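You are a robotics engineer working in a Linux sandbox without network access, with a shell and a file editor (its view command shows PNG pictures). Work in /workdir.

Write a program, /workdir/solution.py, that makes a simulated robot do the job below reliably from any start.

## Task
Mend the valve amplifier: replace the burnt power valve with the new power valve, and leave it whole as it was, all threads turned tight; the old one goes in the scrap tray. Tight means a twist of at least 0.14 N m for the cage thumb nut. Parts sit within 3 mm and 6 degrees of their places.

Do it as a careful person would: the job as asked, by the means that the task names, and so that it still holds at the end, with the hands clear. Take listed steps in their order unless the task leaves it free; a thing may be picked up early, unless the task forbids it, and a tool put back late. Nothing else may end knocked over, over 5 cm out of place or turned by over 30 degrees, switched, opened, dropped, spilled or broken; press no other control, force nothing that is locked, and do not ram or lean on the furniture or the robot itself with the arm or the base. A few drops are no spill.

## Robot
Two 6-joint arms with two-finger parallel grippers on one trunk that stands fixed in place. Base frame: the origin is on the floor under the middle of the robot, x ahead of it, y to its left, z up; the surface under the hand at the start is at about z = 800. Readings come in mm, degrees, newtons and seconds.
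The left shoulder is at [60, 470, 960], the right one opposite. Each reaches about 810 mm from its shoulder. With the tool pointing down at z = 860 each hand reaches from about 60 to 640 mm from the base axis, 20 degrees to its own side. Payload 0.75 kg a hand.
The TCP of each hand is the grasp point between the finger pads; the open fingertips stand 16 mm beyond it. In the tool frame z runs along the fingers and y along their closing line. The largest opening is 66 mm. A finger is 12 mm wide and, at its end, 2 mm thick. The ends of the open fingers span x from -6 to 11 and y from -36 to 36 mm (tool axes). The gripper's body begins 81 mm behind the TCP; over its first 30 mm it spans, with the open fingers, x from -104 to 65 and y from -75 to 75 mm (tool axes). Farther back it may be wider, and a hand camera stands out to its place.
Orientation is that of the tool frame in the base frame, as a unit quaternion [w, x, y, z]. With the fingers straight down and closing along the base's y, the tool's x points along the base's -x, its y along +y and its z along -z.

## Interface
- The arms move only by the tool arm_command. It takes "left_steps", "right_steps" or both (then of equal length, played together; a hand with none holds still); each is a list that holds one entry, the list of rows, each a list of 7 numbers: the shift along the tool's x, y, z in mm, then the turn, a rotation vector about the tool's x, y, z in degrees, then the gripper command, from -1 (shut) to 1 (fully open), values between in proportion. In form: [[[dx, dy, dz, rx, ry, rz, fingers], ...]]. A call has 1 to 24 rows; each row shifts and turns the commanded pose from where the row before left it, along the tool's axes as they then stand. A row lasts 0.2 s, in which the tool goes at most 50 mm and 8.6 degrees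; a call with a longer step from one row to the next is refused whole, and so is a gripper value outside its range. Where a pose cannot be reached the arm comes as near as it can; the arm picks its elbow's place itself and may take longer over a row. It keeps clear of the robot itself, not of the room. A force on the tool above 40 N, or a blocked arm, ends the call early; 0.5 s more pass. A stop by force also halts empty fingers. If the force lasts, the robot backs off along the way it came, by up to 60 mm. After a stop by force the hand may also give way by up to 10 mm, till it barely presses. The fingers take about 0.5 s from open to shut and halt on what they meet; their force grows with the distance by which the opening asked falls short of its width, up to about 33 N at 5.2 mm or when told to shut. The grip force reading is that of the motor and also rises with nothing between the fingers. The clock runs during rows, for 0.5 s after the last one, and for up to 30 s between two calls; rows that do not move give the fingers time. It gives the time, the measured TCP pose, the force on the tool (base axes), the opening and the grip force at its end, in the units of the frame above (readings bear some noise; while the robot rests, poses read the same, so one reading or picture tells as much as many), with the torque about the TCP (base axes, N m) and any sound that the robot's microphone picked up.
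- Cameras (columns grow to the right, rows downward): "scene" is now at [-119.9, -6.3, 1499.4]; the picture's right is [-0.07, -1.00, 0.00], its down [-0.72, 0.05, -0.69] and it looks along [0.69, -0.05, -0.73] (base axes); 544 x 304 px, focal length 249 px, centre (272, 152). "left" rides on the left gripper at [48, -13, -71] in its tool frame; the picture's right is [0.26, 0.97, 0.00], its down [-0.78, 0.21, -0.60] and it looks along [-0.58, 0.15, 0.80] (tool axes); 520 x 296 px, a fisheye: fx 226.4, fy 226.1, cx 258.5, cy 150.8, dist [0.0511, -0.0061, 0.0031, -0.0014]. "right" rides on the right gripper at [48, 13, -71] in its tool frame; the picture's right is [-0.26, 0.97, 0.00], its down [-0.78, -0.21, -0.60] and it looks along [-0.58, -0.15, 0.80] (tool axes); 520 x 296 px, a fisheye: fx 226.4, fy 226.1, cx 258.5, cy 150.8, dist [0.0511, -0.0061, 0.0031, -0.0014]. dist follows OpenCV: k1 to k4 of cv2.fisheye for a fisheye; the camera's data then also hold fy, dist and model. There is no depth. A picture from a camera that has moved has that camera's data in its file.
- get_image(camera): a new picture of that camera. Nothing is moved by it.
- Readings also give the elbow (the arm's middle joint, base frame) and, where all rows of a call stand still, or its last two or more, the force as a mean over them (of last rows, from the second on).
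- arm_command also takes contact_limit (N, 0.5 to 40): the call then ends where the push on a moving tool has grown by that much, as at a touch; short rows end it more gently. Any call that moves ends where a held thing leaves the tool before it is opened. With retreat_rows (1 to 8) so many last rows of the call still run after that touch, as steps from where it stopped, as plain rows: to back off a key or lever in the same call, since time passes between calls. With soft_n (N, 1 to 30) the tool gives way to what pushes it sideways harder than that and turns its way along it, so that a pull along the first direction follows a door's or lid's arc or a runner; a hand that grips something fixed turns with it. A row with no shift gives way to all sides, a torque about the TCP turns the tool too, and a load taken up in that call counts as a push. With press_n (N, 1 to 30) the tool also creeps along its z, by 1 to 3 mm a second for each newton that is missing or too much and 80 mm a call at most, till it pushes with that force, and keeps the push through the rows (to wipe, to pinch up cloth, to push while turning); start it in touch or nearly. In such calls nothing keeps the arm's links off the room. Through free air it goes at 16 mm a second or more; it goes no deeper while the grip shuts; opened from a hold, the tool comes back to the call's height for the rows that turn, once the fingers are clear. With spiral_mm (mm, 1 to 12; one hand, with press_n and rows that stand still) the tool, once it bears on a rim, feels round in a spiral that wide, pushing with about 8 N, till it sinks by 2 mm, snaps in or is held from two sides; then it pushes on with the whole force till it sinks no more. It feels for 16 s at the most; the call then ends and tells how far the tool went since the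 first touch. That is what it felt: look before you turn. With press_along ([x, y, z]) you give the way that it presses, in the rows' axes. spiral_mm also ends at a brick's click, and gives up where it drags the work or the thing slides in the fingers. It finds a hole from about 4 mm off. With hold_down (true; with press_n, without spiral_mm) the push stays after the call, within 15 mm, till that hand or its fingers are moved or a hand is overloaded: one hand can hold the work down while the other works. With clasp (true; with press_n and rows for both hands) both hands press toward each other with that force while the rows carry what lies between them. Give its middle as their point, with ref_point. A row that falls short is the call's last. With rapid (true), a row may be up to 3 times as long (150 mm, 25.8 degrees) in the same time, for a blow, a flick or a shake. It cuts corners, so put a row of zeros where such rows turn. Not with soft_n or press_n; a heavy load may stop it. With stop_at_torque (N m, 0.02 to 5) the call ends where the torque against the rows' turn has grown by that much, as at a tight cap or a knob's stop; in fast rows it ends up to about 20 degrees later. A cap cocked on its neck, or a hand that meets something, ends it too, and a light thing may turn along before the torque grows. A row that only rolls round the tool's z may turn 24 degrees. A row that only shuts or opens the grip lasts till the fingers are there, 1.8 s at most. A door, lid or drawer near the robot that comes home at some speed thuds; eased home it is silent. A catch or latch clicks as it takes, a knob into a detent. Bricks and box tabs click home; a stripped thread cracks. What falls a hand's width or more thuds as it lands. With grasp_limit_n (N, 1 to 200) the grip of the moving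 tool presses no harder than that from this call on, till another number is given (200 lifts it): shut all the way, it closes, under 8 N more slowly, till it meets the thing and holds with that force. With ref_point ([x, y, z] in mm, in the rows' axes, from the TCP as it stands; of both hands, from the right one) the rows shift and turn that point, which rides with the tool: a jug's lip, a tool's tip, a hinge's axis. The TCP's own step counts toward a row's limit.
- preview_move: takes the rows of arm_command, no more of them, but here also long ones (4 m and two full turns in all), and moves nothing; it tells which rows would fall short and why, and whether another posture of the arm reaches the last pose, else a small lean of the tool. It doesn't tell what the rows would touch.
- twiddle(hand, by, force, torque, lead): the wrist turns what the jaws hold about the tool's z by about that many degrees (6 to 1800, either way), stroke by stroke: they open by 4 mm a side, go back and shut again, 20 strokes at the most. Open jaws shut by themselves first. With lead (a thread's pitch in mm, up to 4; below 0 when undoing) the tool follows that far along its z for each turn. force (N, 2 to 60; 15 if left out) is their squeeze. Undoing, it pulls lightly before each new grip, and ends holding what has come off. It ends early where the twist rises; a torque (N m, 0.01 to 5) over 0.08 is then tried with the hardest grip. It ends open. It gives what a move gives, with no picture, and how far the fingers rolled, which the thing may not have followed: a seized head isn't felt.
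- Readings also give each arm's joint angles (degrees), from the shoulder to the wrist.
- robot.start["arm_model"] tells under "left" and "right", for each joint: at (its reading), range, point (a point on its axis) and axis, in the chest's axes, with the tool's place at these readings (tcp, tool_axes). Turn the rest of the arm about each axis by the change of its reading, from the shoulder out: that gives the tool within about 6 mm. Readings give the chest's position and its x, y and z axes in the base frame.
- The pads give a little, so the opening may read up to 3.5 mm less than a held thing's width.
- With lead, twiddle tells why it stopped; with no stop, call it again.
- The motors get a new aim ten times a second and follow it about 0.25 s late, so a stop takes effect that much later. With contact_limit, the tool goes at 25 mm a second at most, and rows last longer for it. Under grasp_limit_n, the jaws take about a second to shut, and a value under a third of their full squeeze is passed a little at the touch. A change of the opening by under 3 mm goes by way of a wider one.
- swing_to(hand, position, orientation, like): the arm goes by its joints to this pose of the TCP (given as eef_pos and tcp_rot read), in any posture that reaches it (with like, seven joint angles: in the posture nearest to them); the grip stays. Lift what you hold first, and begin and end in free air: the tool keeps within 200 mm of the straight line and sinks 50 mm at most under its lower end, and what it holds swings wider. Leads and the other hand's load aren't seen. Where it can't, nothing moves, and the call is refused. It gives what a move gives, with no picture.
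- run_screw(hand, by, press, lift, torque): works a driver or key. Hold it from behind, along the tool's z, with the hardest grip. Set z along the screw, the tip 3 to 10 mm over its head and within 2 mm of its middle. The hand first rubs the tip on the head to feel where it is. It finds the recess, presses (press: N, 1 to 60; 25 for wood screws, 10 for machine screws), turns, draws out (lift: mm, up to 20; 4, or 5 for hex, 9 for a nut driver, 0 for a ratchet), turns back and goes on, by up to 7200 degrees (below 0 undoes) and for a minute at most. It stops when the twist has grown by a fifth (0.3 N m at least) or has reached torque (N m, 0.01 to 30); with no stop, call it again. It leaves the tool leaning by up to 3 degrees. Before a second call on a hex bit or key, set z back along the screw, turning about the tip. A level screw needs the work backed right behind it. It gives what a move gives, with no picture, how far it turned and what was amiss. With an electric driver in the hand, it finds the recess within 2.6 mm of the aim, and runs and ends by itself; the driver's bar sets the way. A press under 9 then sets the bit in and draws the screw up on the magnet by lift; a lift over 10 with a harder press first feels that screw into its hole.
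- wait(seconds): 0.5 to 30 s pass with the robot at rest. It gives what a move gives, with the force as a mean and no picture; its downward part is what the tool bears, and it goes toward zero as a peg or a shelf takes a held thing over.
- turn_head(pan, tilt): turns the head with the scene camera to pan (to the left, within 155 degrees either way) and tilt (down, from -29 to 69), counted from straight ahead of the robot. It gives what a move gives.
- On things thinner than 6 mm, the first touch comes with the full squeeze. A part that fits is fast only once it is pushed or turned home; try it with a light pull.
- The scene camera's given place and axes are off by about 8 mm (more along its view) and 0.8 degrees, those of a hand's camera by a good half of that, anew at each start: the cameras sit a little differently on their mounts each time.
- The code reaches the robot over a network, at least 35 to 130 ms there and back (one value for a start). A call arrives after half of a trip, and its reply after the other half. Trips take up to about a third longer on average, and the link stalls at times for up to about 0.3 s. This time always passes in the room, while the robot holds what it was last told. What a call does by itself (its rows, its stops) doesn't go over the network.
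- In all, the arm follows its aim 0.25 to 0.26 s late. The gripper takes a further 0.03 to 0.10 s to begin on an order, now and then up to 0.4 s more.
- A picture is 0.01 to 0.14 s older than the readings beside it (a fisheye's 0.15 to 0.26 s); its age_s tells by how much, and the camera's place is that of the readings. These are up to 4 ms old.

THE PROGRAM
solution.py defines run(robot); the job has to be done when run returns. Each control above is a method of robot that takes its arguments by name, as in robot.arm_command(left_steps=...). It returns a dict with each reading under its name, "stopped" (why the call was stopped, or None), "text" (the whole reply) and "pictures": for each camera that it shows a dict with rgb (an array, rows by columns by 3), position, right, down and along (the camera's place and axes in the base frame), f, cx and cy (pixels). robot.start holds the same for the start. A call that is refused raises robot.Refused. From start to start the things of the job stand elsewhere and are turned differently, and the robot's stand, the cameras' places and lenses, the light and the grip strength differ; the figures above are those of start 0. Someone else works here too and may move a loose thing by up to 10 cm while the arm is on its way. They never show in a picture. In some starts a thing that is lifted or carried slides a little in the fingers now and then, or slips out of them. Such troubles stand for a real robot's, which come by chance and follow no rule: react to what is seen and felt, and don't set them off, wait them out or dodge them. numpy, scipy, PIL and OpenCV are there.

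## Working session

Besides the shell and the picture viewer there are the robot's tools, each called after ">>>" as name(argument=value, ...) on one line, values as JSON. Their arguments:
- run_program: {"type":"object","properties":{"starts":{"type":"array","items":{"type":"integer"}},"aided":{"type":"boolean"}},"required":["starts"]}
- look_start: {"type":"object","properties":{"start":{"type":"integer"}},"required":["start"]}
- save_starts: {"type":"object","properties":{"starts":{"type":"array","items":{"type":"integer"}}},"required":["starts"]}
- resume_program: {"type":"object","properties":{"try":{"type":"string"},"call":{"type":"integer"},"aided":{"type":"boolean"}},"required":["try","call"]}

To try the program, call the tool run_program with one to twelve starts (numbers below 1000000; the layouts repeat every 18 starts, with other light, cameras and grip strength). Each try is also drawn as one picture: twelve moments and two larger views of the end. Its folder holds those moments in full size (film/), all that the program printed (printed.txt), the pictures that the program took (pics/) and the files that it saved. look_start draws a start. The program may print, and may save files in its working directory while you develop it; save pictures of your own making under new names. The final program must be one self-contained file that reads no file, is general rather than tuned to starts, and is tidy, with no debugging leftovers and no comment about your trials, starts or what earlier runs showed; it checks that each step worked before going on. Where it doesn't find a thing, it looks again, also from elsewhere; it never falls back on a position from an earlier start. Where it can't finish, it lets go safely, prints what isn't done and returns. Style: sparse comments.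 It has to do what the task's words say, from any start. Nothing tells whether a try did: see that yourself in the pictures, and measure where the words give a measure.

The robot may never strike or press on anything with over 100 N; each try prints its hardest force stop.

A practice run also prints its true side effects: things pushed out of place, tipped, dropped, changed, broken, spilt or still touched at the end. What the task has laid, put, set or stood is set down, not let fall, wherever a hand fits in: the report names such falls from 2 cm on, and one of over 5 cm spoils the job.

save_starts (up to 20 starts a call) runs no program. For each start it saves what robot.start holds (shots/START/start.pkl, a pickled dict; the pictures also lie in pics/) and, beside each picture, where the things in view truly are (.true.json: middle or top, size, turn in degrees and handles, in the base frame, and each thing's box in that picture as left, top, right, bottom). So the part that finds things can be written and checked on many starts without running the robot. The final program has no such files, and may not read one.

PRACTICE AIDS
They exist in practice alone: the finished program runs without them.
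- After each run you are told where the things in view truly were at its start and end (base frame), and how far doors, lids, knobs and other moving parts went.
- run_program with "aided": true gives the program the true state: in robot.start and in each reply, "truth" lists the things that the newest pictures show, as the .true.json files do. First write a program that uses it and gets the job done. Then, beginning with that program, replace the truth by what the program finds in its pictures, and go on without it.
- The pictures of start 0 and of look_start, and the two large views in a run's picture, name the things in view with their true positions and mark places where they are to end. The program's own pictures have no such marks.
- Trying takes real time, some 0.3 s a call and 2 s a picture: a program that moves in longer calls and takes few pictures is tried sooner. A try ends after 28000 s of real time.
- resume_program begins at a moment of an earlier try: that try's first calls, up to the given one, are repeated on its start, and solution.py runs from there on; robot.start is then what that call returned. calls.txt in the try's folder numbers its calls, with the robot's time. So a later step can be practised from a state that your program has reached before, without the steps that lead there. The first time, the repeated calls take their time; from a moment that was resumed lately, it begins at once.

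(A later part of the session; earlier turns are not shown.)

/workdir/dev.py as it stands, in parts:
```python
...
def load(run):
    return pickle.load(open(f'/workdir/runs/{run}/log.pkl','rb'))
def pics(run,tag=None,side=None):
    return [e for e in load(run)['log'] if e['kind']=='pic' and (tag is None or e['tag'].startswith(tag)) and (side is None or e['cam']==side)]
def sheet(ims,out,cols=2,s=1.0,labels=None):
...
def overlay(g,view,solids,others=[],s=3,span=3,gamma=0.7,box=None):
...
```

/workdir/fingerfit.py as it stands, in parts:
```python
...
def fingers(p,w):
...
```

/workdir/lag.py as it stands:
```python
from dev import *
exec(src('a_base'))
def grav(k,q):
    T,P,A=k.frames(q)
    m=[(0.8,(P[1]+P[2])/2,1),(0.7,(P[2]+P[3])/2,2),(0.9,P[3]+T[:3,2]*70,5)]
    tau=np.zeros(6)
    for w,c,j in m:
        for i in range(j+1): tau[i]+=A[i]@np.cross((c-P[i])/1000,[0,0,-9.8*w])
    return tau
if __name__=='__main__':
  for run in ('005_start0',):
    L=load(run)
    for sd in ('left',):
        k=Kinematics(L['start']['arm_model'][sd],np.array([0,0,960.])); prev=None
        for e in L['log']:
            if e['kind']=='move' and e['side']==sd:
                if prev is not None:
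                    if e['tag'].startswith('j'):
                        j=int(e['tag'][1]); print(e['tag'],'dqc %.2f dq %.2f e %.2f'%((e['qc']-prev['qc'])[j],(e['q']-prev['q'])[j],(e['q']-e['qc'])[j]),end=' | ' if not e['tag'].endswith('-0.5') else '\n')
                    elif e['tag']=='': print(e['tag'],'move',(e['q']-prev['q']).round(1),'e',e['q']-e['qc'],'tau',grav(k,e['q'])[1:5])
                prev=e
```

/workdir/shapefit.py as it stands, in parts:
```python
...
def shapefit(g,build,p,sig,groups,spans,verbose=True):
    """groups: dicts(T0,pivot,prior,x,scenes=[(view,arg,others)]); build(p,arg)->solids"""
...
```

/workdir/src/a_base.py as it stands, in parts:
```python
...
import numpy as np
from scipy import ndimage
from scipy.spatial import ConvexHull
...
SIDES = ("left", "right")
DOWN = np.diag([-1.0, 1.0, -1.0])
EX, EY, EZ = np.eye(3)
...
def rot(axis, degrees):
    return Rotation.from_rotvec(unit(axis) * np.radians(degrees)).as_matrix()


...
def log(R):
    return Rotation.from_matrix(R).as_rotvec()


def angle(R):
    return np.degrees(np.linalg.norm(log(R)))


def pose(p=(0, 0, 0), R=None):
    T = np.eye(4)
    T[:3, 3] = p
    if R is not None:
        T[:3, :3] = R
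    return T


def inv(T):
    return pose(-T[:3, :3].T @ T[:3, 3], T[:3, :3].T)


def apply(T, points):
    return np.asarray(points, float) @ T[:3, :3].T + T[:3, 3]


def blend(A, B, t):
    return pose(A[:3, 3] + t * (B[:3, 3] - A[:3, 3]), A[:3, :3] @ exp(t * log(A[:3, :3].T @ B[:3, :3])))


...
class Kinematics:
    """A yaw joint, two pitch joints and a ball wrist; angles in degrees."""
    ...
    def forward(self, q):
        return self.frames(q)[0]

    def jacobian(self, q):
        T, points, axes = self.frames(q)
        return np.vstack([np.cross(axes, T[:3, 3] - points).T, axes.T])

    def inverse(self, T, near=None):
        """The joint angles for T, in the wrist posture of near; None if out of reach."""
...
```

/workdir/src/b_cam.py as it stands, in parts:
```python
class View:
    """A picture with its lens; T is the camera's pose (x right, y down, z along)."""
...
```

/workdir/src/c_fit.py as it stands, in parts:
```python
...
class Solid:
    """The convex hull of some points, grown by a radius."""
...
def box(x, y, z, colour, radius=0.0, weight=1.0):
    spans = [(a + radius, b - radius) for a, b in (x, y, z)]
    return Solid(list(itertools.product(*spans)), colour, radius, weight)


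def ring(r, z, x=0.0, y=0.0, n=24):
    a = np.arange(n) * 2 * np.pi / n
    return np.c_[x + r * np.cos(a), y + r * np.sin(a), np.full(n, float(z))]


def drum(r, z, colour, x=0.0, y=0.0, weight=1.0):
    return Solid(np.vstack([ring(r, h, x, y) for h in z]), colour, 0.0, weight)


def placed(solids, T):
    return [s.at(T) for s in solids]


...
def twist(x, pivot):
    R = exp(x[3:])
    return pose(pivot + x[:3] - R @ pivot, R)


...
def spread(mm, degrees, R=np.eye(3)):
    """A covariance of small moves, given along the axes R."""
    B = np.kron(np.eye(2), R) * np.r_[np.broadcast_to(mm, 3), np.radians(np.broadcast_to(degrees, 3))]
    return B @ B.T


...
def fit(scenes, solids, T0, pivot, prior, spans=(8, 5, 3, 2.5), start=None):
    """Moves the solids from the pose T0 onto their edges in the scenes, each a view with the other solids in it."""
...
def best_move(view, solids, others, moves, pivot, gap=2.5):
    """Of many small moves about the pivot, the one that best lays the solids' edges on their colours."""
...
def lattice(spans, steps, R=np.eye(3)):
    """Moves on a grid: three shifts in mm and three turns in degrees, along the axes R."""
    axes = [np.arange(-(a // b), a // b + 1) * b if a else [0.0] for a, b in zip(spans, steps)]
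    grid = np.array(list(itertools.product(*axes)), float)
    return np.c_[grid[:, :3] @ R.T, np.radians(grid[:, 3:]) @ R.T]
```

```bash
cd /workdir && cat > lag2.py <<'EOF'
from lag import *
for run in ('005_start0','005_start14','005_start16'):
    L=load(run)
    for sd in SIDES:
        k=Kinematics(L['start']['arm_model'][sd],np.array([0,0,960.])); E=[];TT=[];G=[];S=[];prev=None
        for e in L['log']:
            if e['kind']=='move' and e['side']==sd:
                r=e['r']
                if r['stopped'] or e['tag'] in('down','up'): break
                F=np.r_[np.array(r[sd+'_wrist_force'])/1000,r[sd+'_torque']]
                if prev is not None:
                    TT.append(k.jacobian(e['q']).T@F); E.append(e['q']-e['qc']); G.append(grav(k,e['q'])); S.append(e['q']-prev['q'])
                prev=e
        E,TT,G,S=map(np.array,(E,TT,G,S))
        print(run,sd,len(E))
        for j in range(6):
            A=np.c_[E[:,j],np.ones(len(E))]; c,*_=np.linalg.lstsq(A,TT[:,j],rcond=None)
            up,dn=S[:,j]>0.3,S[:,j]<-0.3
            print('  j',j,'tau=%.2f e + %.2f'%tuple(c),'res %.3f (%.2f deg)'%((A@c-TT[:,j]).std(),(A@c-TT[:,j]).std()/abs(c[0])),' lag+ %.2f(%.2f) lag- %.2f(%.2f)'%(E[up,j].mean(),E[up,j].std(),E[dn,j].mean(),E[dn,j].std()),' tau+ %.2f(%.2f) tau- %.2f(%.2f)'%(TT[up,j].mean(),TT[up,j].std(),TT[dn,j].mean(),TT[dn,j].std()))
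print(L['log'][3]['r']['text'] if L['log'][3]['kind']=='move' else L['log'][2]['r']['text'])
EOF
python3 lag2.py
```

```text
005_start0 left 90
  j 0 tau=0.22 e + 0.04 res 0.212 (0.95 deg)  lag+ -0.15(0.14) lag- 0.06(0.15)  tau+ 0.07(0.25) tau- 0.06(0.16)
  j 1 tau=-0.04 e + 0.06 res 0.263 (6.06 deg)  lag+ -0.84(0.19) lag- 0.74(0.85)  tau+ 0.33(0.27) tau- 0.11(0.19)
  j 2 tau=1.20 e + -0.28 res 0.583 (0.49 deg)  lag+ -0.03(0.15) lag- 0.65(0.25)  tau+ -0.87(0.37) tau- 0.99(0.37)
  j 3 tau=0.08 e + -0.01 res 0.102 (1.30 deg)  lag+ -0.19(0.37) lag- 0.04(0.19)  tau+ -0.03(0.13) tau- -0.01(0.09)
  j 4 tau=0.04 e + 0.03 res 0.398 (9.35 deg)  lag+ -0.36(0.22) lag- 0.04(0.21)  tau+ 0.33(0.35) tau- -0.27(0.56)
  j 5 tau=0.02 e + -0.00 res 0.021 (1.35 deg)  lag+ -0.19(0.20) lag- 0.22(0.42)  tau+ 0.00(0.02) tau- 0.00(0.02)
005_start0 right 84
  j 0 tau=0.56 e + 0.07 res 0.276 (0.49 deg)  lag+ -0.20(0.15) lag- 0.12(0.14)  tau+ -0.23(0.25) tau- 0.11(0.27)
  j 1 tau=-0.13 e + 0.07 res 0.662 (5.14 deg)  lag+ -1.24(0.59) lag- 0.30(0.92)  tau+ 0.51(0.54) tau- 0.10(0.69)
  j 2 tau=-0.12 e + 0.34 res 0.941 (7.56 deg)  lag+ 1.68(0.88) lag- 1.37(0.83)  tau+ -0.48(0.89) tau- 0.82(0.73)
  j 3 tau=0.01 e + -0.00 res 0.102 (17.88 deg)  lag+ 0.03(0.26) lag- 0.52(0.20)  tau+ 0.01(0.11) tau- -0.01(0.11)
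  j 4 tau=0.48 e + 0.36 res 0.780 (1.63 deg)  lag+ -0.54(0.54) lag- -0.57(0.55)  tau+ 0.75(0.55) tau- -0.44(0.77)
  j 5 tau=-0.02 e + 0.00 res 0.020 (1.09 deg)  lag+ -0.14(0.14) lag- 0.25(0.18)  tau+ 0.01(0.02) tau- 0.00(0.02)
005_start14 left 90
  j 0 tau=0.14 e + 0.01 res 0.239 (1.72 deg)  lag+ -0.02(0.10) lag- 0.20(0.12)  tau+ 0.21(0.29) tau- 0.02(0.25)
  j 1 tau=-0.04 e + 0.07 res 0.337 (9.02 deg)  lag+ -0.82(0.17) lag- 1.19(0.76)  tau+ 0.34(0.40) tau- 0.16(0.34)
  j 2 tau=1.67 e + 0.09 res 0.573 (0.34 deg)  lag+ -0.40(0.29) lag- 0.46(0.27)  tau+ -0.87(0.38) tau- 1.11(0.29)
  j 3 tau=0.04 e + -0.02 res 0.103 (2.31 deg)  lag+ -0.15(0.31) lag- 0.13(0.17)  tau+ 0.00(0.14) tau- 0.01(0.08)
  j 4 tau=-0.33 e + 0.11 res 0.492 (1.47 deg)  lag+ -0.17(0.18) lag- 0.22(0.30)  tau+ 0.40(0.43) tau- -0.28(0.63)
  j 5 tau=0.02 e + 0.00 res 0.021 (0.99 deg)  lag+ -0.31(0.24) lag- 0.33(0.23)  tau+ -0.00(0.02) tau- 0.01(0.02)
005_start14 right 86
  j 0 tau=0.05 e + 0.01 res 0.284 (6.28 deg)  lag+ 0.18(0.18) lag- 0.47(0.06)  tau+ 0.07(0.35) tau- 0.09(0.34)
  j 1 tau=0.10 e + 0.08 res 0.511 (5.16 deg)  lag+ -0.04(0.69) lag- 2.24(0.40)  tau+ 0.51(0.24) tau- 0.29(0.50)
  j 2 tau=0.32 e + 0.54 res 0.836 (2.59 deg)  lag+ -1.15(0.41) lag- -0.68(0.95)  tau+ -0.98(0.47) tau- 1.13(0.58)
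  j 3 tau=-0.03 e + 0.00 res 0.094 (2.89 deg)  lag+ -0.47(0.28) lag- -0.10(0.10)  tau+ 0.01(0.07) tau- 0.00(0.09)
  j 4 tau=0.15 e + 0.11 res 0.587 (3.88 deg)  lag+ 0.31(0.43) lag- 0.62(0.36)  tau+ 0.72(0.31) tau- -0.07(0.80)
  j 5 tau=0.01 e + -0.01 res 0.023 (1.70 deg)  lag+ 0.08(0.22) lag- 0.69(0.24)  tau+ -0.01(0.02) tau- 0.01(0.02)
005_start16 left 90
  j 0 tau=0.30 e + 0.07 res 0.217 (0.71 deg)  lag+ -0.01(0.10) lag- 0.22(0.12)  tau+ 0.10(0.17) tau- 0.15(0.18)
  j 1 tau=-0.10 e + 0.02 res 0.429 (4.12 deg)  lag+ -0.74(0.43) lag- 0.94(0.72)  tau+ 0.40(0.59) tau- -0.03(0.43)
  j 2 tau=0.84 e + -0.14 res 0.682 (0.81 deg)  lag+ -0.25(0.25) lag- 0.53(0.74)  tau+ -1.04(0.37) tau- 1.16(0.43)
  j 3 tau=0.09 e + 0.01 res 0.100 (1.09 deg)  lag+ -0.28(0.31) lag- 0.05(0.25)  tau+ -0.01(0.12) tau- -0.02(0.12)
  j 4 tau=-0.20 e + 0.00 res 0.443 (2.25 deg)  lag+ -0.24(0.51) lag- 0.15(0.30)  tau+ 0.46(0.42) tau- -0.35(0.57)
  j 5 tau=0.00 e + -0.00 res 0.021 (6.59 deg)  lag+ -0.13(0.21) lag- 0.27(0.27)  tau+ -0.01(0.02) tau- 0.01(0.02)
005_start16 right 86
  j 0 tau=0.19 e + 0.06 res 0.262 (1.38 deg)  lag+ 0.02(0.20) lag- 0.22(0.13)  tau+ 0.04(0.25) tau- 0.21(0.22)
  j 1 tau=-0.18 e + 0.21 res 0.431 (2.38 deg)  lag+ -0.73(0.40) lag- 1.75(0.45)  tau+ 0.61(0.30) tau- 0.08(0.40)
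  j 2 tau=0.96 e + 0.23 res 0.720 (0.75 deg)  lag+ -0.27(0.46) lag- 0.60(0.68)  tau+ -0.76(0.84) tau- 1.03(0.60)
  j 3 tau=0.08 e + 0.02 res 0.108 (1.31 deg)  lag+ -0.42(0.17) lag- -0.02(0.23)  tau+ -0.01(0.12) tau- 0.00(0.12)
  j 4 tau=-0.38 e + 0.27 res 0.575 (1.51 deg)  lag+ -0.05(0.34) lag- 0.26(0.34)  tau+ 0.60(0.48) tau- -0.15(0.86)
  j 5 tau=0.02 e + -0.01 res 0.023 (1.14 deg)  lag+ -0.06(0.21) lag- 0.50(0.25)  tau+ -0.02(0.03) tau- 0.00(0.02)
clock: 8.1
left_eef_pos: [315.1, 30.8, 1065.2]
left_tcp_rot: [0.001, 0.0, 1.0, 0.0]
left_wrist_force: [-4.1, 5.9, -3.2]
left_torque: [-0.11, -0.03, -0.04]
left_opening: 66.0
left_grip_force: 0.1
left_joint angles: [59.8, 35.8, 0.0, 35.5, 0.0, 108.7, 59.8]
left_elbow: [171.9, 277.0, 1168.9]
right_eef_pos: [250.5, -379.6, 1099.3]
right_tcp_rot: [-0.004, 0.001, 1.0, 0.002]
right_wrist_force: [1.1, 1.8, 0.9]
right_torque: [-0.03, 0.03, -0.03]
right_opening: 66.0
right_grip_force: 0.0
right_joint angles: [25.0, -27.3, 0.0, 108.6, 0.4, 99.0, 25.2]
right_elbow: [-17.0, -506.1, 1253.9]
left joints allow a turn about the tool's z of: [230.0, -110.0]
chest position: [0.0, 0.0, 960.0]
chest axes: [[1.0, 0.0, 0.0], [0.0, 1.0, 0.0], [0.0, 0.0, 1.0]]
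head pan, tilt: [2.5, 59.1]
```

```bash
cd /workdir && cat > fingerfit2.py <<'EOF'
from fingerfit import *
p=pickle.load(open('tmp/fing.pkl','rb'))
groups=[]
for s in (0,14,16):
    for sd in SIDES:
        st=load(f'005_start{s}')['start']; Tq=Rotation.from_quat(np.roll(st[sd+'_tcp_rot'],-1)).as_matrix(); M=inv(pose(st[sd+'_eef_pos'],Tq))@View(st['pictures'][sd]).T
        sc=[]
        for e in pics(f'005_start{s}','finger',sd):
            v=View(e['pic']); v.T=M; sc.append((v,e['opening'],[]))
        D,sc0=best_move(sc[-1][0],fingers(p,66),[],lattice((9,9,15,0,0,0),(1.5,1.5,3,1,1,1),M[:3,:3]),M[:3,3],4)
        groups.append(dict(T0=np.eye(4),pivot=M[:3,3],prior=spread(5,0.5),scenes=sc,name=(s,sd),x=np.r_[D[:3,3],0,0,0]))
p,sd=shapefit(globals(),fingers,p,sig,groups,[8,5,5,3,3,3,3])
print(sd)
for G in groups: print(G['name'],G['x'][:3],np.degrees(G['x'][3:]),G['rms'],G['n'])
print(st['left_eef_pos'],st['left_tcp_rot'],st['left_joint angles'],st['chest position'],st['pictures']['left']['position'],st['pictures']['left']['right'],M)
ims=[]
for G,k in ((groups[2],5),(groups[2],2),(groups[1],4),(groups[5],3)):
    v,w,_=G['scenes'][k]; ims.append(overlay(globals(),v,placed(fingers(p,w),twist(G['x'],G['pivot'])),s=1.6))
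sheet(ims,'a.png',2)
EOF
time python3 fingerfit2.py
```

```text
8 4843 med 1.88 [  6.6  -3.6   1.5  21.  -28.4  29.7  15.6 -50.9  10.    6.8  25.2  15.9   6.8  -0.    0.    0. ]
5 4807 med 0.35 [  6.7  -3.3   1.6  21.2 -28.2  29.8  16.1 -50.9   9.8   6.8  25.1  16.    6.8  -0.1   0.    0. ]
5 4781 med 0.27 [  6.7  -3.3   1.6  21.1 -28.1  29.9  16.2 -50.9   9.7   6.8  25.2  16.    6.8  -0.1   0.    0. ]
3 4664 med 0.25 [  6.9  -3.2   1.6  21.1 -28.2  30.   16.2 -50.8   9.7   6.8  25.4  16.    6.8  -0.1   0.    0. ]
3 4654 med 0.22 [  6.9  -3.1   1.6  21.1 -28.1  30.   16.3 -50.8   9.6   6.8  25.5  15.9   6.8  -0.1   0.    0. ]
3 4664 med 0.22 [  7.1  -3.    1.7  21.3 -28.   30.   16.3 -50.7   9.7   6.9  25.7  15.9   6.9  -0.1   0.    0. ]
3 4639 med 0.21 [  7.1  -2.9   1.7  21.4 -27.9  30.   16.2 -50.6   9.8   6.9  25.8  15.9   6.8  -0.1   0.    0. ]
[0.38 0.39 0.18 0.31 0.41 0.27 0.28 0.29 0.21 0.1  0.13 0.25 0.11 0.04 0.   0.  ]
(0, 'left') [ 0.44 -2.43  0.07] [-0.06 -0.55  0.14] 0.178678371325455 819
(0, 'right') [ 6.37 -3.06 -4.44] [0.84 0.12 0.05] 0.2909864476510369 827
(14, 'left') [-1.34  3.43  8.19] [-0.22 -0.09 -0.09] 0.19631651106529735 657
(14, 'right') [-5.09 -1.66  2.07] [-0.07  0.34 -0.04] 0.21999731363409364 791
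(16, 'left') [3.43 1.92 1.04] [-0.33 -0.05 -0.06] 0.18529883058095276 788
(16, 'right') [ 1.3  -4.01  3.1 ] [ 0.42 -0.23  0.1 ] 0.21634486751438942 757
[328.6, 131.1, 1044.1] [-0.004, 0.0, 1.0, 0.004] [51.5, 15.0, 0.0, 73.3, 0.1, 92.5, 51.5] [0.0, 0.0, 960.0] [ 281.1  117.2 1115.2] [-0.26  0.97  0.01] [[ -0.26  -0.78  -0.58  48.04]
 [  0.97  -0.21  -0.15  12.63]
 [  0.    -0.6    0.8  -70.72]
 [  0.     0.     0.     1.  ]]
real	0m12.047s
user	0m11.370s
sys	0m0.714s
```

View /workdir/tmp/a.png

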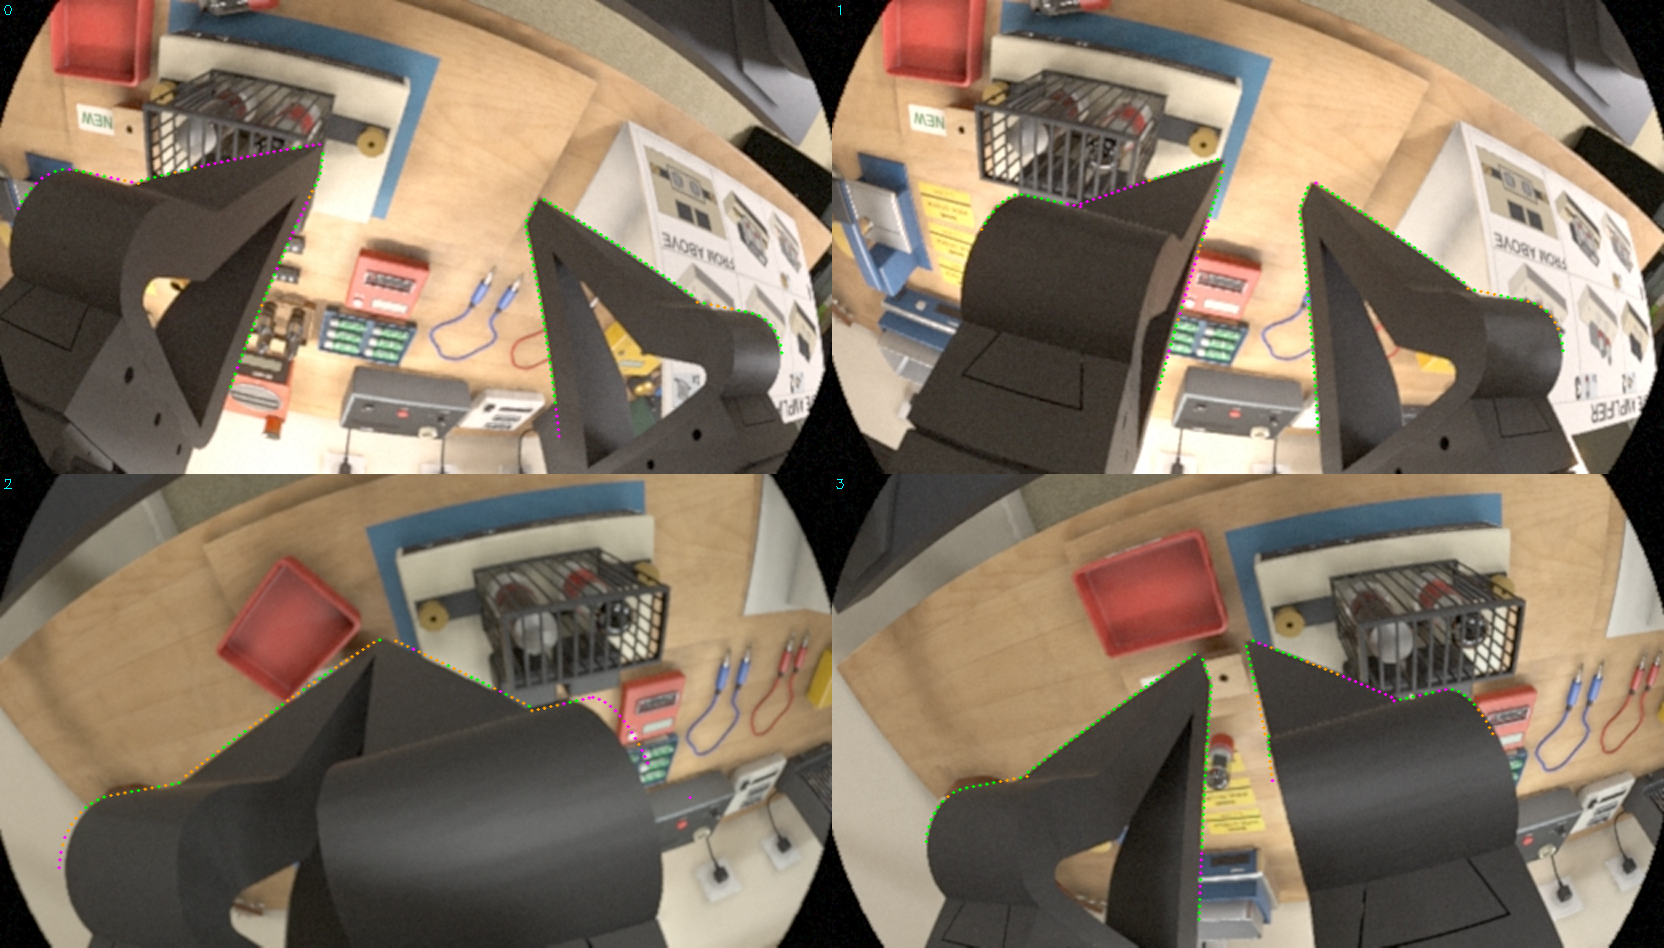

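```bash
cd /workdir && python3 - <<'EOF'
import pickle
st=pickle.load(open('shots/0/start.pkl','rb'))
print({k:v for k,v in st['pictures']['left'].items() if k!='rgb'})
print(st.keys())
EOF
cat > src/d_things.py <<'EOF'


# Sizes in mm. The amplifier's frame has its origin on the floor under the cage and its y along the row of valves.
BENCH, BOARD, DECK, FOOT, ROOF = 800.0, 809.0, 852.5, 856.5, 946.3
STUDS, SOCKETS = (-88.0, 88.0), (-27.0, 27.0)
TIP = 16.0

GROUND = [box((-105, 115), (-270, 270), (BENCH, BOARD - 0.4), "wood", weight=0),
          box((-200, 500), (-700, 700), (BENCH - 20, BENCH), None, weight=0)]
AMPLIFIER = GROUND + [box((-70.2, 104.5), (-125, 125), (BOARD - 0.4, BOARD - 0.1), "blue"),
                      box((-46.1, 85.9), (-104.4, 104.4), (BOARD, 852.3), "cream", 3.5),
                      box((-46, -45), (-99.8, 99.8), (813.4, 847.3), "dark"),
                      box((33.6, 81.9), (4.1, 51.7), (845, 897.9), "dark", 6),
                      box((33.6, 81.9), (-51.7, -4.1), (845, 897.9), "dark", 6)]
CAGE = [box((-25.8, 25.8), (-51.7, 51.7), (DECK, ROOF - 0.3), "dark"),
        box((-11, 11), (50, 99.8), (DECK, FOOT - 0.3), "dark"),
        box((-11, 11), (-99.8, -50), (DECK, FOOT - 0.3), "dark")]
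NUT = [drum(10.7, (4, 14.2), "brass")]


def fingers(opening):
    solids = []
    for s in (-1, 1):
        def side(points):
            return (np.array(points, float) + (0, opening / 2, 0)) * (1, s, 1)
        blade = [(x, y, TIP) for x in (-1.6, 8.2) for y in (0, 1.6)] + [(x, y, -54) for x in (-26.4, 22.7) for y in (6.8, 29.7)]
        knuckle = np.vstack([ring(9.7, y, 17.6, -50.7, 32) for y in (6.8, 25.5)])[:, [0, 2, 1]]
        slide = [(x, y, z) for x, z in ((25.3, -80), (25.3, -53), (-24, -44), (-24, -80)) for y in (5.8, 27.5)]
        solids += [Solid(side(blade), "dark"), Solid(side(knuckle), "dark", weight=0.5), Solid(side(slide), "dark", weight=0)]
    return solids
EOF
cat > src/e_arm.py <<'EOF'


class Trouble(Exception):
    pass


def quaternion(R):
    return [float(v) for v in np.roll(Rotation.from_matrix(R).as_quat(), 1)]


def apart(A, B):
    return np.linalg.norm(A[:3, 3] - B[:3, 3]), angle(A[:3, :3].T @ B[:3, :3])


class Arm:
    """Moves one hand in the amplifier's frame, and learns from its camera where the hand truly is."""

    def __init__(self, robot, side):
        self.robot, self.side = robot, side
        self.kin = Kinematics(robot.start["arm_model"][side], np.array(robot.start["chest position"]))
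        self.read(robot.start)
        self.nominal_mount = inv(self.kin.forward(self.q)) @ View(robot.start["pictures"][side]).T
        self.nominal_stand = np.eye(4)
        # Unknown errors: the joints' zeros, the robot's stand and the camera's mount.
        self.errors = np.zeros(18)
        self.cov = block_diag(np.diag(np.square([0.7, 1, 1, 1.5, 1.5, 2.5])), spread((12, 12, 4), (0.2, 0.2, 2)), spread(5, 0.5))
        self.seen_at = self.q
        # Each joint rests at its command plus sag, less the friction band in the way that it last moved.
        self.sag, self.band = np.array([0, 0.2, 0.2, 0, 0, 0]), np.array([0.13, 1.0, 0.38, 0.17, 0.2, 0.25])
        self.command, self.jaws = self.kin.forward(self.q), 1.0

    def read(self, reply):
        get = lambda name: np.array(reply[f"{self.side}_{name}"])
        T = pose(get("eef_pos"), Rotation.from_quat(np.roll(get("tcp_rot"), -1)).as_matrix())
        coarse = get("joint angles")[[0, 1, 3, 4, 5, 6]]
        fine = self.kin.inverse(T, coarse)
        self.q = coarse if fine is None or np.abs(fine - coarse).max() > 2 else fine
        self.force, self.torque, self.opening = get("wrist_force"), get("torque"), float(get("opening"))
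        self.reply = reply

    def stand(self, errors):
        return twist(errors[6:12], EZ * DECK) @ self.nominal_stand

    def mount(self, errors):
        return twist(errors[12:], self.nominal_mount[:3, 3]) @ self.nominal_mount

    def place(self, q, errors=None):
        errors = self.errors if errors is None else errors
        return self.stand(errors) @ self.kin.forward(q + errors[:6])

    @property
    def tool(self):
        return self.place(self.q)

    def joints(self, T, near=None):
        zero = self.errors[:6]
        q = self.kin.inverse(inv(self.stand(self.errors)) @ T, None if near is None else near + zero)
        return None if q is None else q - zero

    def margin(self, T):
        return self.kin.margin(self.joints(T))

    def swing(self, q):
        """Goes by the joints, after which the commanded pose is known exactly."""
        T = self.kin.forward(q)
        self.read(self.robot.swing_to(hand=self.side, position=T[:3, 3].tolist(), orientation=quaternion(T[:3, :3]),
                                      like=np.insert(q, 2, 0.0).tolist()))
        self.command = T

    def send(self, commands, jaws=None, **options):
        """Plays commanded poses as rows; returns why it was stopped, if it was."""
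        rows, at = [], self.command
        for T, grip in zip(commands, jaws or [self.jaws] * len(commands)):
            mm, degrees = apart(at, T)
            roll = mm < 1e-3 and at[:3, 2] @ T[:3, 2] > 1 - 1e-10
            count = max(1, int(np.ceil(max(mm / 48, degrees / (23 if roll else 8.3)))))
            for P in [blend(at, T, (i + 1) / count) for i in range(count)]:
                D = inv(at) @ P
                rows.append((np.r_[D[:3, 3], np.degrees(log(D[:3, :3])), grip].round(4).tolist(), P))
                at = P
        for k in range(0, len(rows), 24):
            part = rows[k:k + 24]
            self.read(self.robot.arm_command(**{self.side + "_steps": [[row for row, _ in part]]}, **options))
            self.command, self.jaws = part[-1][1], part[-1][0][6]
            if self.reply["stopped"] or "out of reach" in self.reply["text"]:
                self.command = self.kin.forward(self.q)
                return self.reply["stopped"] or "out of reach"
        return None

    def follow(self, path, free=True, rest=1, **options):
        """Follows joint angles, leading each joint by its friction."""
        way, last, commands = np.zeros(6), self.q, []
        for q in path:
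            way, last = np.clip(way + (q - last) / 0.06, -1, 1), q
            lead = q - self.sag + way * self.band
            commands.append(self.kin.forward(lead))
        stopped = self.send(commands + commands[-1:] * rest, **options)
        if free and not stopped:
            miss = np.clip(self.q - last, -1.5, 1.5)
            self.sag = self.sag + 0.6 * miss * np.abs(way)
            self.band = np.clip(self.band - 0.2 * miss * way, 0.05, 2.0)
        return stopped

    def line(self, goal, step=25.0):
        start, q, path = self.tool, self.q, []
        mm, degrees = apart(start, goal)
        count = max(1, int(np.ceil(max(mm / step, degrees / 6))))
        for t in np.r_[0.3, 1:count, count - 0.3, count] / count if count > 1 else (0.3, 0.7, 1):
            q = self.joints(blend(start, goal, t), q)
            if self.kin.margin(q) < min(0, self.kin.margin(self.q) - 1):
                raise Trouble(f"the {self.side} arm can't reach there")
            path.append(q)
        return path

    def move(self, goal, step=25.0, within=None):
        """Goes straight through free air, and on request corrects until it is within so many mm."""
        stopped = self.follow(self.line(goal, step))
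        for _ in range(6 if within else 0):
            mm, degrees = apart(self.tool, goal)
            if stopped or (mm < within and degrees < within):
                break
            stopped = self.follow([self.joints(goal, self.q)])
        if stopped:
            raise Trouble(f"the {self.side} hand was stopped: {stopped}")

    def travel(self, goal):
        """Goes by the joints to a pose high above the bench."""
        q = self.joints(goal)
        if self.kin.margin(q) < 0:
            raise Trouble(f"the {self.side} arm can't reach there")
        count = int(max(np.abs(q - self.q).max() / 8, apart(self.tool, goal)[0] / 35)) + 2
        stopped = self.follow([self.q + t * (q - self.q) for t in np.r_[0.3, 1:count, count - 0.3, count] / count])
        if stopped:
            raise Trouble(f"the {self.side} hand was stopped: {stopped}")

    def grip(self, opening, **options):
        return self.send([self.command] * 2, [float(np.clip(opening / 33 - 1, -1, 1))] * 2, **options)

    def picture(self):
        return View(self.robot.get_image(camera=self.side)["pictures"][self.side])

    def learn(self, camera, scenes, solids, moves=None, least=40):
        """A Kalman update: camera(errors) is the views' pose in the frame of the solids."""
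        C = camera(self.errors)
        eye, J = C[:3, 3], np.zeros((6, 18))
        for i in range(18):
            D = camera(self.errors + 1e-4 * np.eye(18)[i]) @ inv(C)
            J[:, i] = np.r_[apply(D, eye) - eye, log(D[:3, :3])] / 1e-4
        S = J @ self.cov @ J.T + spread(0.15, 0.05)
        for view, _ in scenes:
            view.T = C
        start = None if moves is None else best_move(scenes[0][0], solids, scenes[0][1], moves(C[:3, :3]), eye, 3.5)[0]
        found = fit(scenes, solids, np.eye(4), eye, S, (8, 8, 5, 3, 2.5) if moves else (6, 4, 3, 2.5), start)
        if found.count < least or found.share < 0.4:
            return False
        K = self.cov @ J.T @ np.linalg.inv(S)
        self.errors = self.errors - K @ np.r_[apply(found.T, eye) - eye, log(found.T[:3, :3])]
        self.cov = self.cov - K @ (S - found.cov) @ K.T
        for view, _ in scenes:
            view.T = inv(found.T) @ C
        self.found = found
        return True

    def find_fingers(self):
        """The open fingers show where the camera sits on the hand."""
        moves = lambda R: lattice((10.5, 10.5, 15, 0, 0, 0), (1.5, 1.5, 3, 1, 1, 1), R)
        return self.learn(self.mount, [(self.picture(), [])], fingers(self.opening), moves)

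    def look(self, known, hiding=(), held=()):
        """A picture whose pose is corrected by the known solids in it."""
        moved = np.abs(self.q - self.seen_at)
        self.cov[:6, :6] += np.diag(np.minimum(0.012 * moved[1:5].sum(), 0.25) ** 2 * np.array([0.3, 0.5, 0.5, 1, 1, 0.5]))
        self.seen_at, view = self.q, self.picture()
        camera = lambda errors: self.place(self.q, errors) @ self.mount(errors)
        others = list(hiding) + placed(fingers(self.opening) + list(held), self.tool)
        wide = lambda R: lattice((0, 0, 0, 8, 8, 4), (1, 1, 1, 0.8, 0.8, 2), R)
        view.sure = self.learn(camera, [(view, others)], known, wide if self.cov[5, 5] > 4 else None)
        view.others = list(hiding) + placed(fingers(self.opening) + list(held), view.T @ inv(self.mount(self.errors)))
        return view
EOF
sed -i 's/^from scipy import ndimage/from scipy import ndimage\nfrom scipy.linalg import block_diag/' src/a_base.py
cat > src/x_log.py <<'EOF'


import pickle, traceback, time
np.set_printoptions(precision=2, suppress=True, linewidth=200)
LOG = []
OUT = open("notes.txt", "w")
def note(*a):
    print(*a, file=OUT, flush=True)
def truth(r, name):
    t = r['truth']; t = t['things'] if isinstance(t, dict) else t
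    return [x for x in t if x['name'] == name and 'centre' in x]
class Proxy:
    def __init__(s, robot):
        s._r = robot; s.start = robot.start; s.Refused = robot.Refused; s.n = 0
    def __getattr__(s, name):
        def call(**kw):
            r = getattr(s._r, name)(**kw); s.n += 1
            LOG.append(dict(kind='call', n=s.n, name=name, kw=kw, r=r))
            if r.get('stopped'): note('  [%d] STOPPED' % s.n, r['stopped'])
            return r
        return call
_look = Arm.look
def look(self, *a, **k):
    v = _look(self, *a, **k)
    LOG.append(dict(kind='look', n=self.robot.n, side=self.side, T=v.T, tool=self.tool, mount=self.mount(self.errors), errors=self.errors.copy(), opening=self.opening, sure=v.sure, stand=self.stand(self.errors), q=self.q))
    note('  [%d] look' % self.robot.n, self.side, v.sure, v.sure and (self.found.count, round(self.found.share, 2), self.found.T[:3, :3] @ self.tool[:3, 3] + self.found.T[:3, 3] - self.tool[:3, 3]))
    return v
Arm.look = look
_run = run
def run(robot):
    p = Proxy(robot)
    try:
        _run(p)
    except Exception:
        note(traceback.format_exc()); print(traceback.format_exc()[-600:])
    finally:
        note('calls', p.n, 'cpu', time.process_time(), 'clock', [e['r'].get('clock') for e in LOG if e['kind'] == 'call'][-1])
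        pickle.dump(dict(start=robot.start, log=LOG), open('log.pkl', 'wb'))
EOF
cat > src/x_exp2.py <<'EOF'


def begin(robot):
    arms = {s: Arm(robot, s) for s in SIDES}
    c = np.array(truth(robot.start, 'valve cage')[0]['centre']); c[2] = 0
    for s, sg in (('right', -1), ('left', 1)):
        a = arms[s]
        a.swing(a.kin.inverse(pose((230, 330 * sg, 1100), DOWN)))
        a.nominal_stand = pose(-c)
        note(s, 'fingers', a.find_fingers(), a.errors[12:15], np.degrees(a.errors[15:]), a.found.share, a.found.count)
    return arms
def hand(p, yaw=0, tilt=0):
    return pose(p, rot(EZ, yaw) @ rot(EY, -tilt) @ DOWN)
WHOLE = AMPLIFIER + CAGE + placed(NUT, pose((0, 88, FOOT))) + placed(NUT, pose((0, -88, FOOT)))
def show(a, goal, tag=''):
    note('[%d]' % a.robot.n, tag, 'err', a.tool[:3, 3] - goal[:3, 3], np.degrees(log(a.tool[:3, :3] @ goal[:3, :3].T)), 'sag', a.sag, 'band', a.band, 'F', a.force, a.torque, a.opening)
def run(robot):
    try:
        note(open('/workdir/dev.py').read()[:20])
    except Exception as e:
        note(e)
    arms = begin(robot)
    a = arms['left']
    for G in (hand((-40, 60, 1050)), hand((0, 110, 1020), -90), hand((0, 100, 1020), 45), hand((0, 88, 1000), -90)):
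        a.travel(G); show(a, G, 'travel'); a.look(WHOLE); note(a.errors[:6], a.errors[6:9], a.errors[12:15])
    for k in range(2):
        for dz in (-30, -60, -30, 0):
            G = hand((0, 120, 1000 + dz), -90); a.move(G); show(a, G, 'move')
            for i in range(4):
                a.follow([a.joints(G, a.q)]); show(a, G, '  fix')
    q0 = a.kin.inverse(a.command, a.q)
    for j in (1, 2, 4):
        out = []
        for d in list(np.arange(0, 2.6 if j == 1 else 1.4, 0.1)):
            q = q0.copy(); q[j] += d; a.send([a.kin.forward(q)]); out.append(a.q.copy())
        q0 = q
        note('steps', j); note((np.array(out) - out[0]).T)
    a.move(hand((0, 120, 1000), -90))
    note('before swing', a.q, a.reply['clock']); a.swing(a.q); note('after', a.q, a.reply['clock'], a.reply['text'])
    a.grip(32); note(a.opening, a.reply['clock'])
    G = hand((0, 88, 1000), -90); a.move(G, within=0.6); show(a, G); a.look(WHOLE)
    G = hand((0, 88, 920), -90); a.move(G, within=0.6); show(a, G); a.look(WHOLE)
    G = hand((0, 88, 892), -90); a.move(G, within=0.6); show(a, G); a.look(WHOLE)
    G = hand((0, 88, 878), -90); a.move(G, step=5, within=0.6); show(a, G); a.look(WHOLE)
    a.grip(27); q0 = a.kin.inverse(a.command, a.q)
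    for sg in (1, -1):
        for d in range(6, 60, 3):
            q = q0.copy(); q[5] += sg * d; a.send([a.kin.forward(q)] * 2)
            note('roll', sg * d, a.q - q0, a.force, a.torque)
            if abs((a.q - q0)[5] - sg * d) > 2.5 or np.linalg.norm(a.force) > 20: break
        a.look(WHOLE); robot.get_image(camera='scene')
        a.send([a.kin.forward(q0)] * 2)
    a.move(hand((0, 88, 1000), -90))
EOF
cat > build.sh <<'EOF'
#!/bin/sh
# usage: build.sh parts...
cd /workdir/src; cat a_base.py b_cam.py c_fit.py d_things.py e_arm.py $(for p in "$@"; do echo $p.py; done) > ../solution.py; cd ..; python3 -m py_compile solution.py
EOF
chmod +x build.sh; ./build.sh x_exp2 x_log
```

```text
{'position': array([ 272.1,  142.1, 1116.7]), 'right': array([-0.2566,  0.9665,  0.0087]), 'down': array([0.7786, 0.2014, 0.5944]), 'along': array([ 0.5727,  0.1594, -0.8042]), 'f': 226.4, 'cx': 258.5, 'cy': 150.8, 'fy': 226.1, 'dist': array([ 0.0511, -0.0061,  0.0031, -0.0014]), 'model': 'fisheye', 'age_s': 0.232}
dict_keys(['stopped', 'text', 'clock', 'left_eef_pos', 'left_tcp_rot', 'left_wrist_force', 'left_torque', 'left_opening', 'left_grip_force', 'left_joint angles', 'left_elbow', 'right_eef_pos', 'right_tcp_rot', 'right_wrist_force', 'right_torque', 'right_opening', 'right_grip_force', 'right_joint angles', 'right_elbow', 'chest position', 'chest axes', 'head pan, tilt', 'pictures', 'arm_model'])
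```

>>> run_program(starts=[0], aided=true)

```text
start 0: the program ran to its end; ended at 158 s after 156 calls; force stops 0; side effects: none; picture: runs/006_start0/film.png
truly, at the start (base frame, mm): valve cage middle [355.0, 80.0, 900.0], turned -90.0 degrees; power valve middle [355.0, 107.0, 895.0], turned -90.0 degrees; power valve middle [490.0, -143.0, 839.0], turned 159.0 degrees; cage thumb nut middle [355.0, 168.0, 864.0], turned -90.0 degrees; cage thumb nut middle [355.0, -8.0, 864.0], turned -90.0 degrees; burnt power valve middle [355.0, 53.0, 895.0], turned -90.0 degrees; scrap tray top [352.0, -142.0, 813.0], turned 121.0 degrees; valve amplifier middle [375.0, 80.0, 854.0], turned -90.0 degrees; amplifier service board middle [360.0, 80.0, 812.0], turned -90.0 degrees; scrap tray middle [352.0, -142.0, 821.0], turned 121.0 degrees; pickup bobbin middle [525.0, 90.0, 807.0], turned -87.0 degrees; cell tester middle [550.0, 230.0, 814.0], turned -90.0 degrees; pickup bobbin middle [575.0, 90.0, 807.0], turned -88.0 degrees; guitar bridge middle [530.0, -25.0, 806.0], turned -90.0 degrees; jack plug middle [518.0, 350.0, 807.0], turned -90.0 degrees; pick punch lever middle [553.0, -250.0, 880.0], turned to -0.0 degrees (shut 0.0, open 10.0)
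truly, at the end (base frame, mm): valve cage middle [355.0, 79.0, 900.0], turned -90.0 degrees; power valve middle [355.0, 106.0, 895.0], turned -90.0 degrees; power valve middle [490.0, -143.0, 839.0], turned 159.0 degrees; cage thumb nut middle [355.0, 167.0, 864.0], turned -90.0 degrees; cage thumb nut middle [355.0, -9.0, 864.0], turned -90.0 degrees; burnt power valve middle [355.0, 52.0, 895.0], turned -90.0 degrees; scrap tray top [352.0, -142.0, 813.0], turned 121.0 degrees; valve amplifier middle [375.0, 79.0, 854.0], turned -90.0 degrees; amplifier service board middle [360.0, 80.0, 812.0], turned -90.0 degrees; pickup bobbin middle [525.0, 90.0, 807.0], turned -87.0 degrees; cell tester middle [550.0, 230.0, 814.0], turned -90.0 degrees; pickup bobbin middle [575.0, 90.0, 807.0], turned -88.0 degrees; jack plug middle [518.0, 350.0, 807.0], turned -90.0 degrees; guitar bridge middle [530.0, -25.0, 806.0], turned -90.0 degrees; jack plug middle [518.0, 390.0, 807.0], turned -90.0 degrees; rechargeable cell middle [638.0, 200.0, 811.0], turned -90.0 degrees
truly, parts that move: pick punch lever turns from 0 (shut) to 10 (open) degrees: -0 at the start, -0 to -0 on the way, -0 at the end; cell tester test button slides from 0 (shut) to 3 (open) mm: -0 at the start, -0 to -0 on the way, -0 at the end
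```

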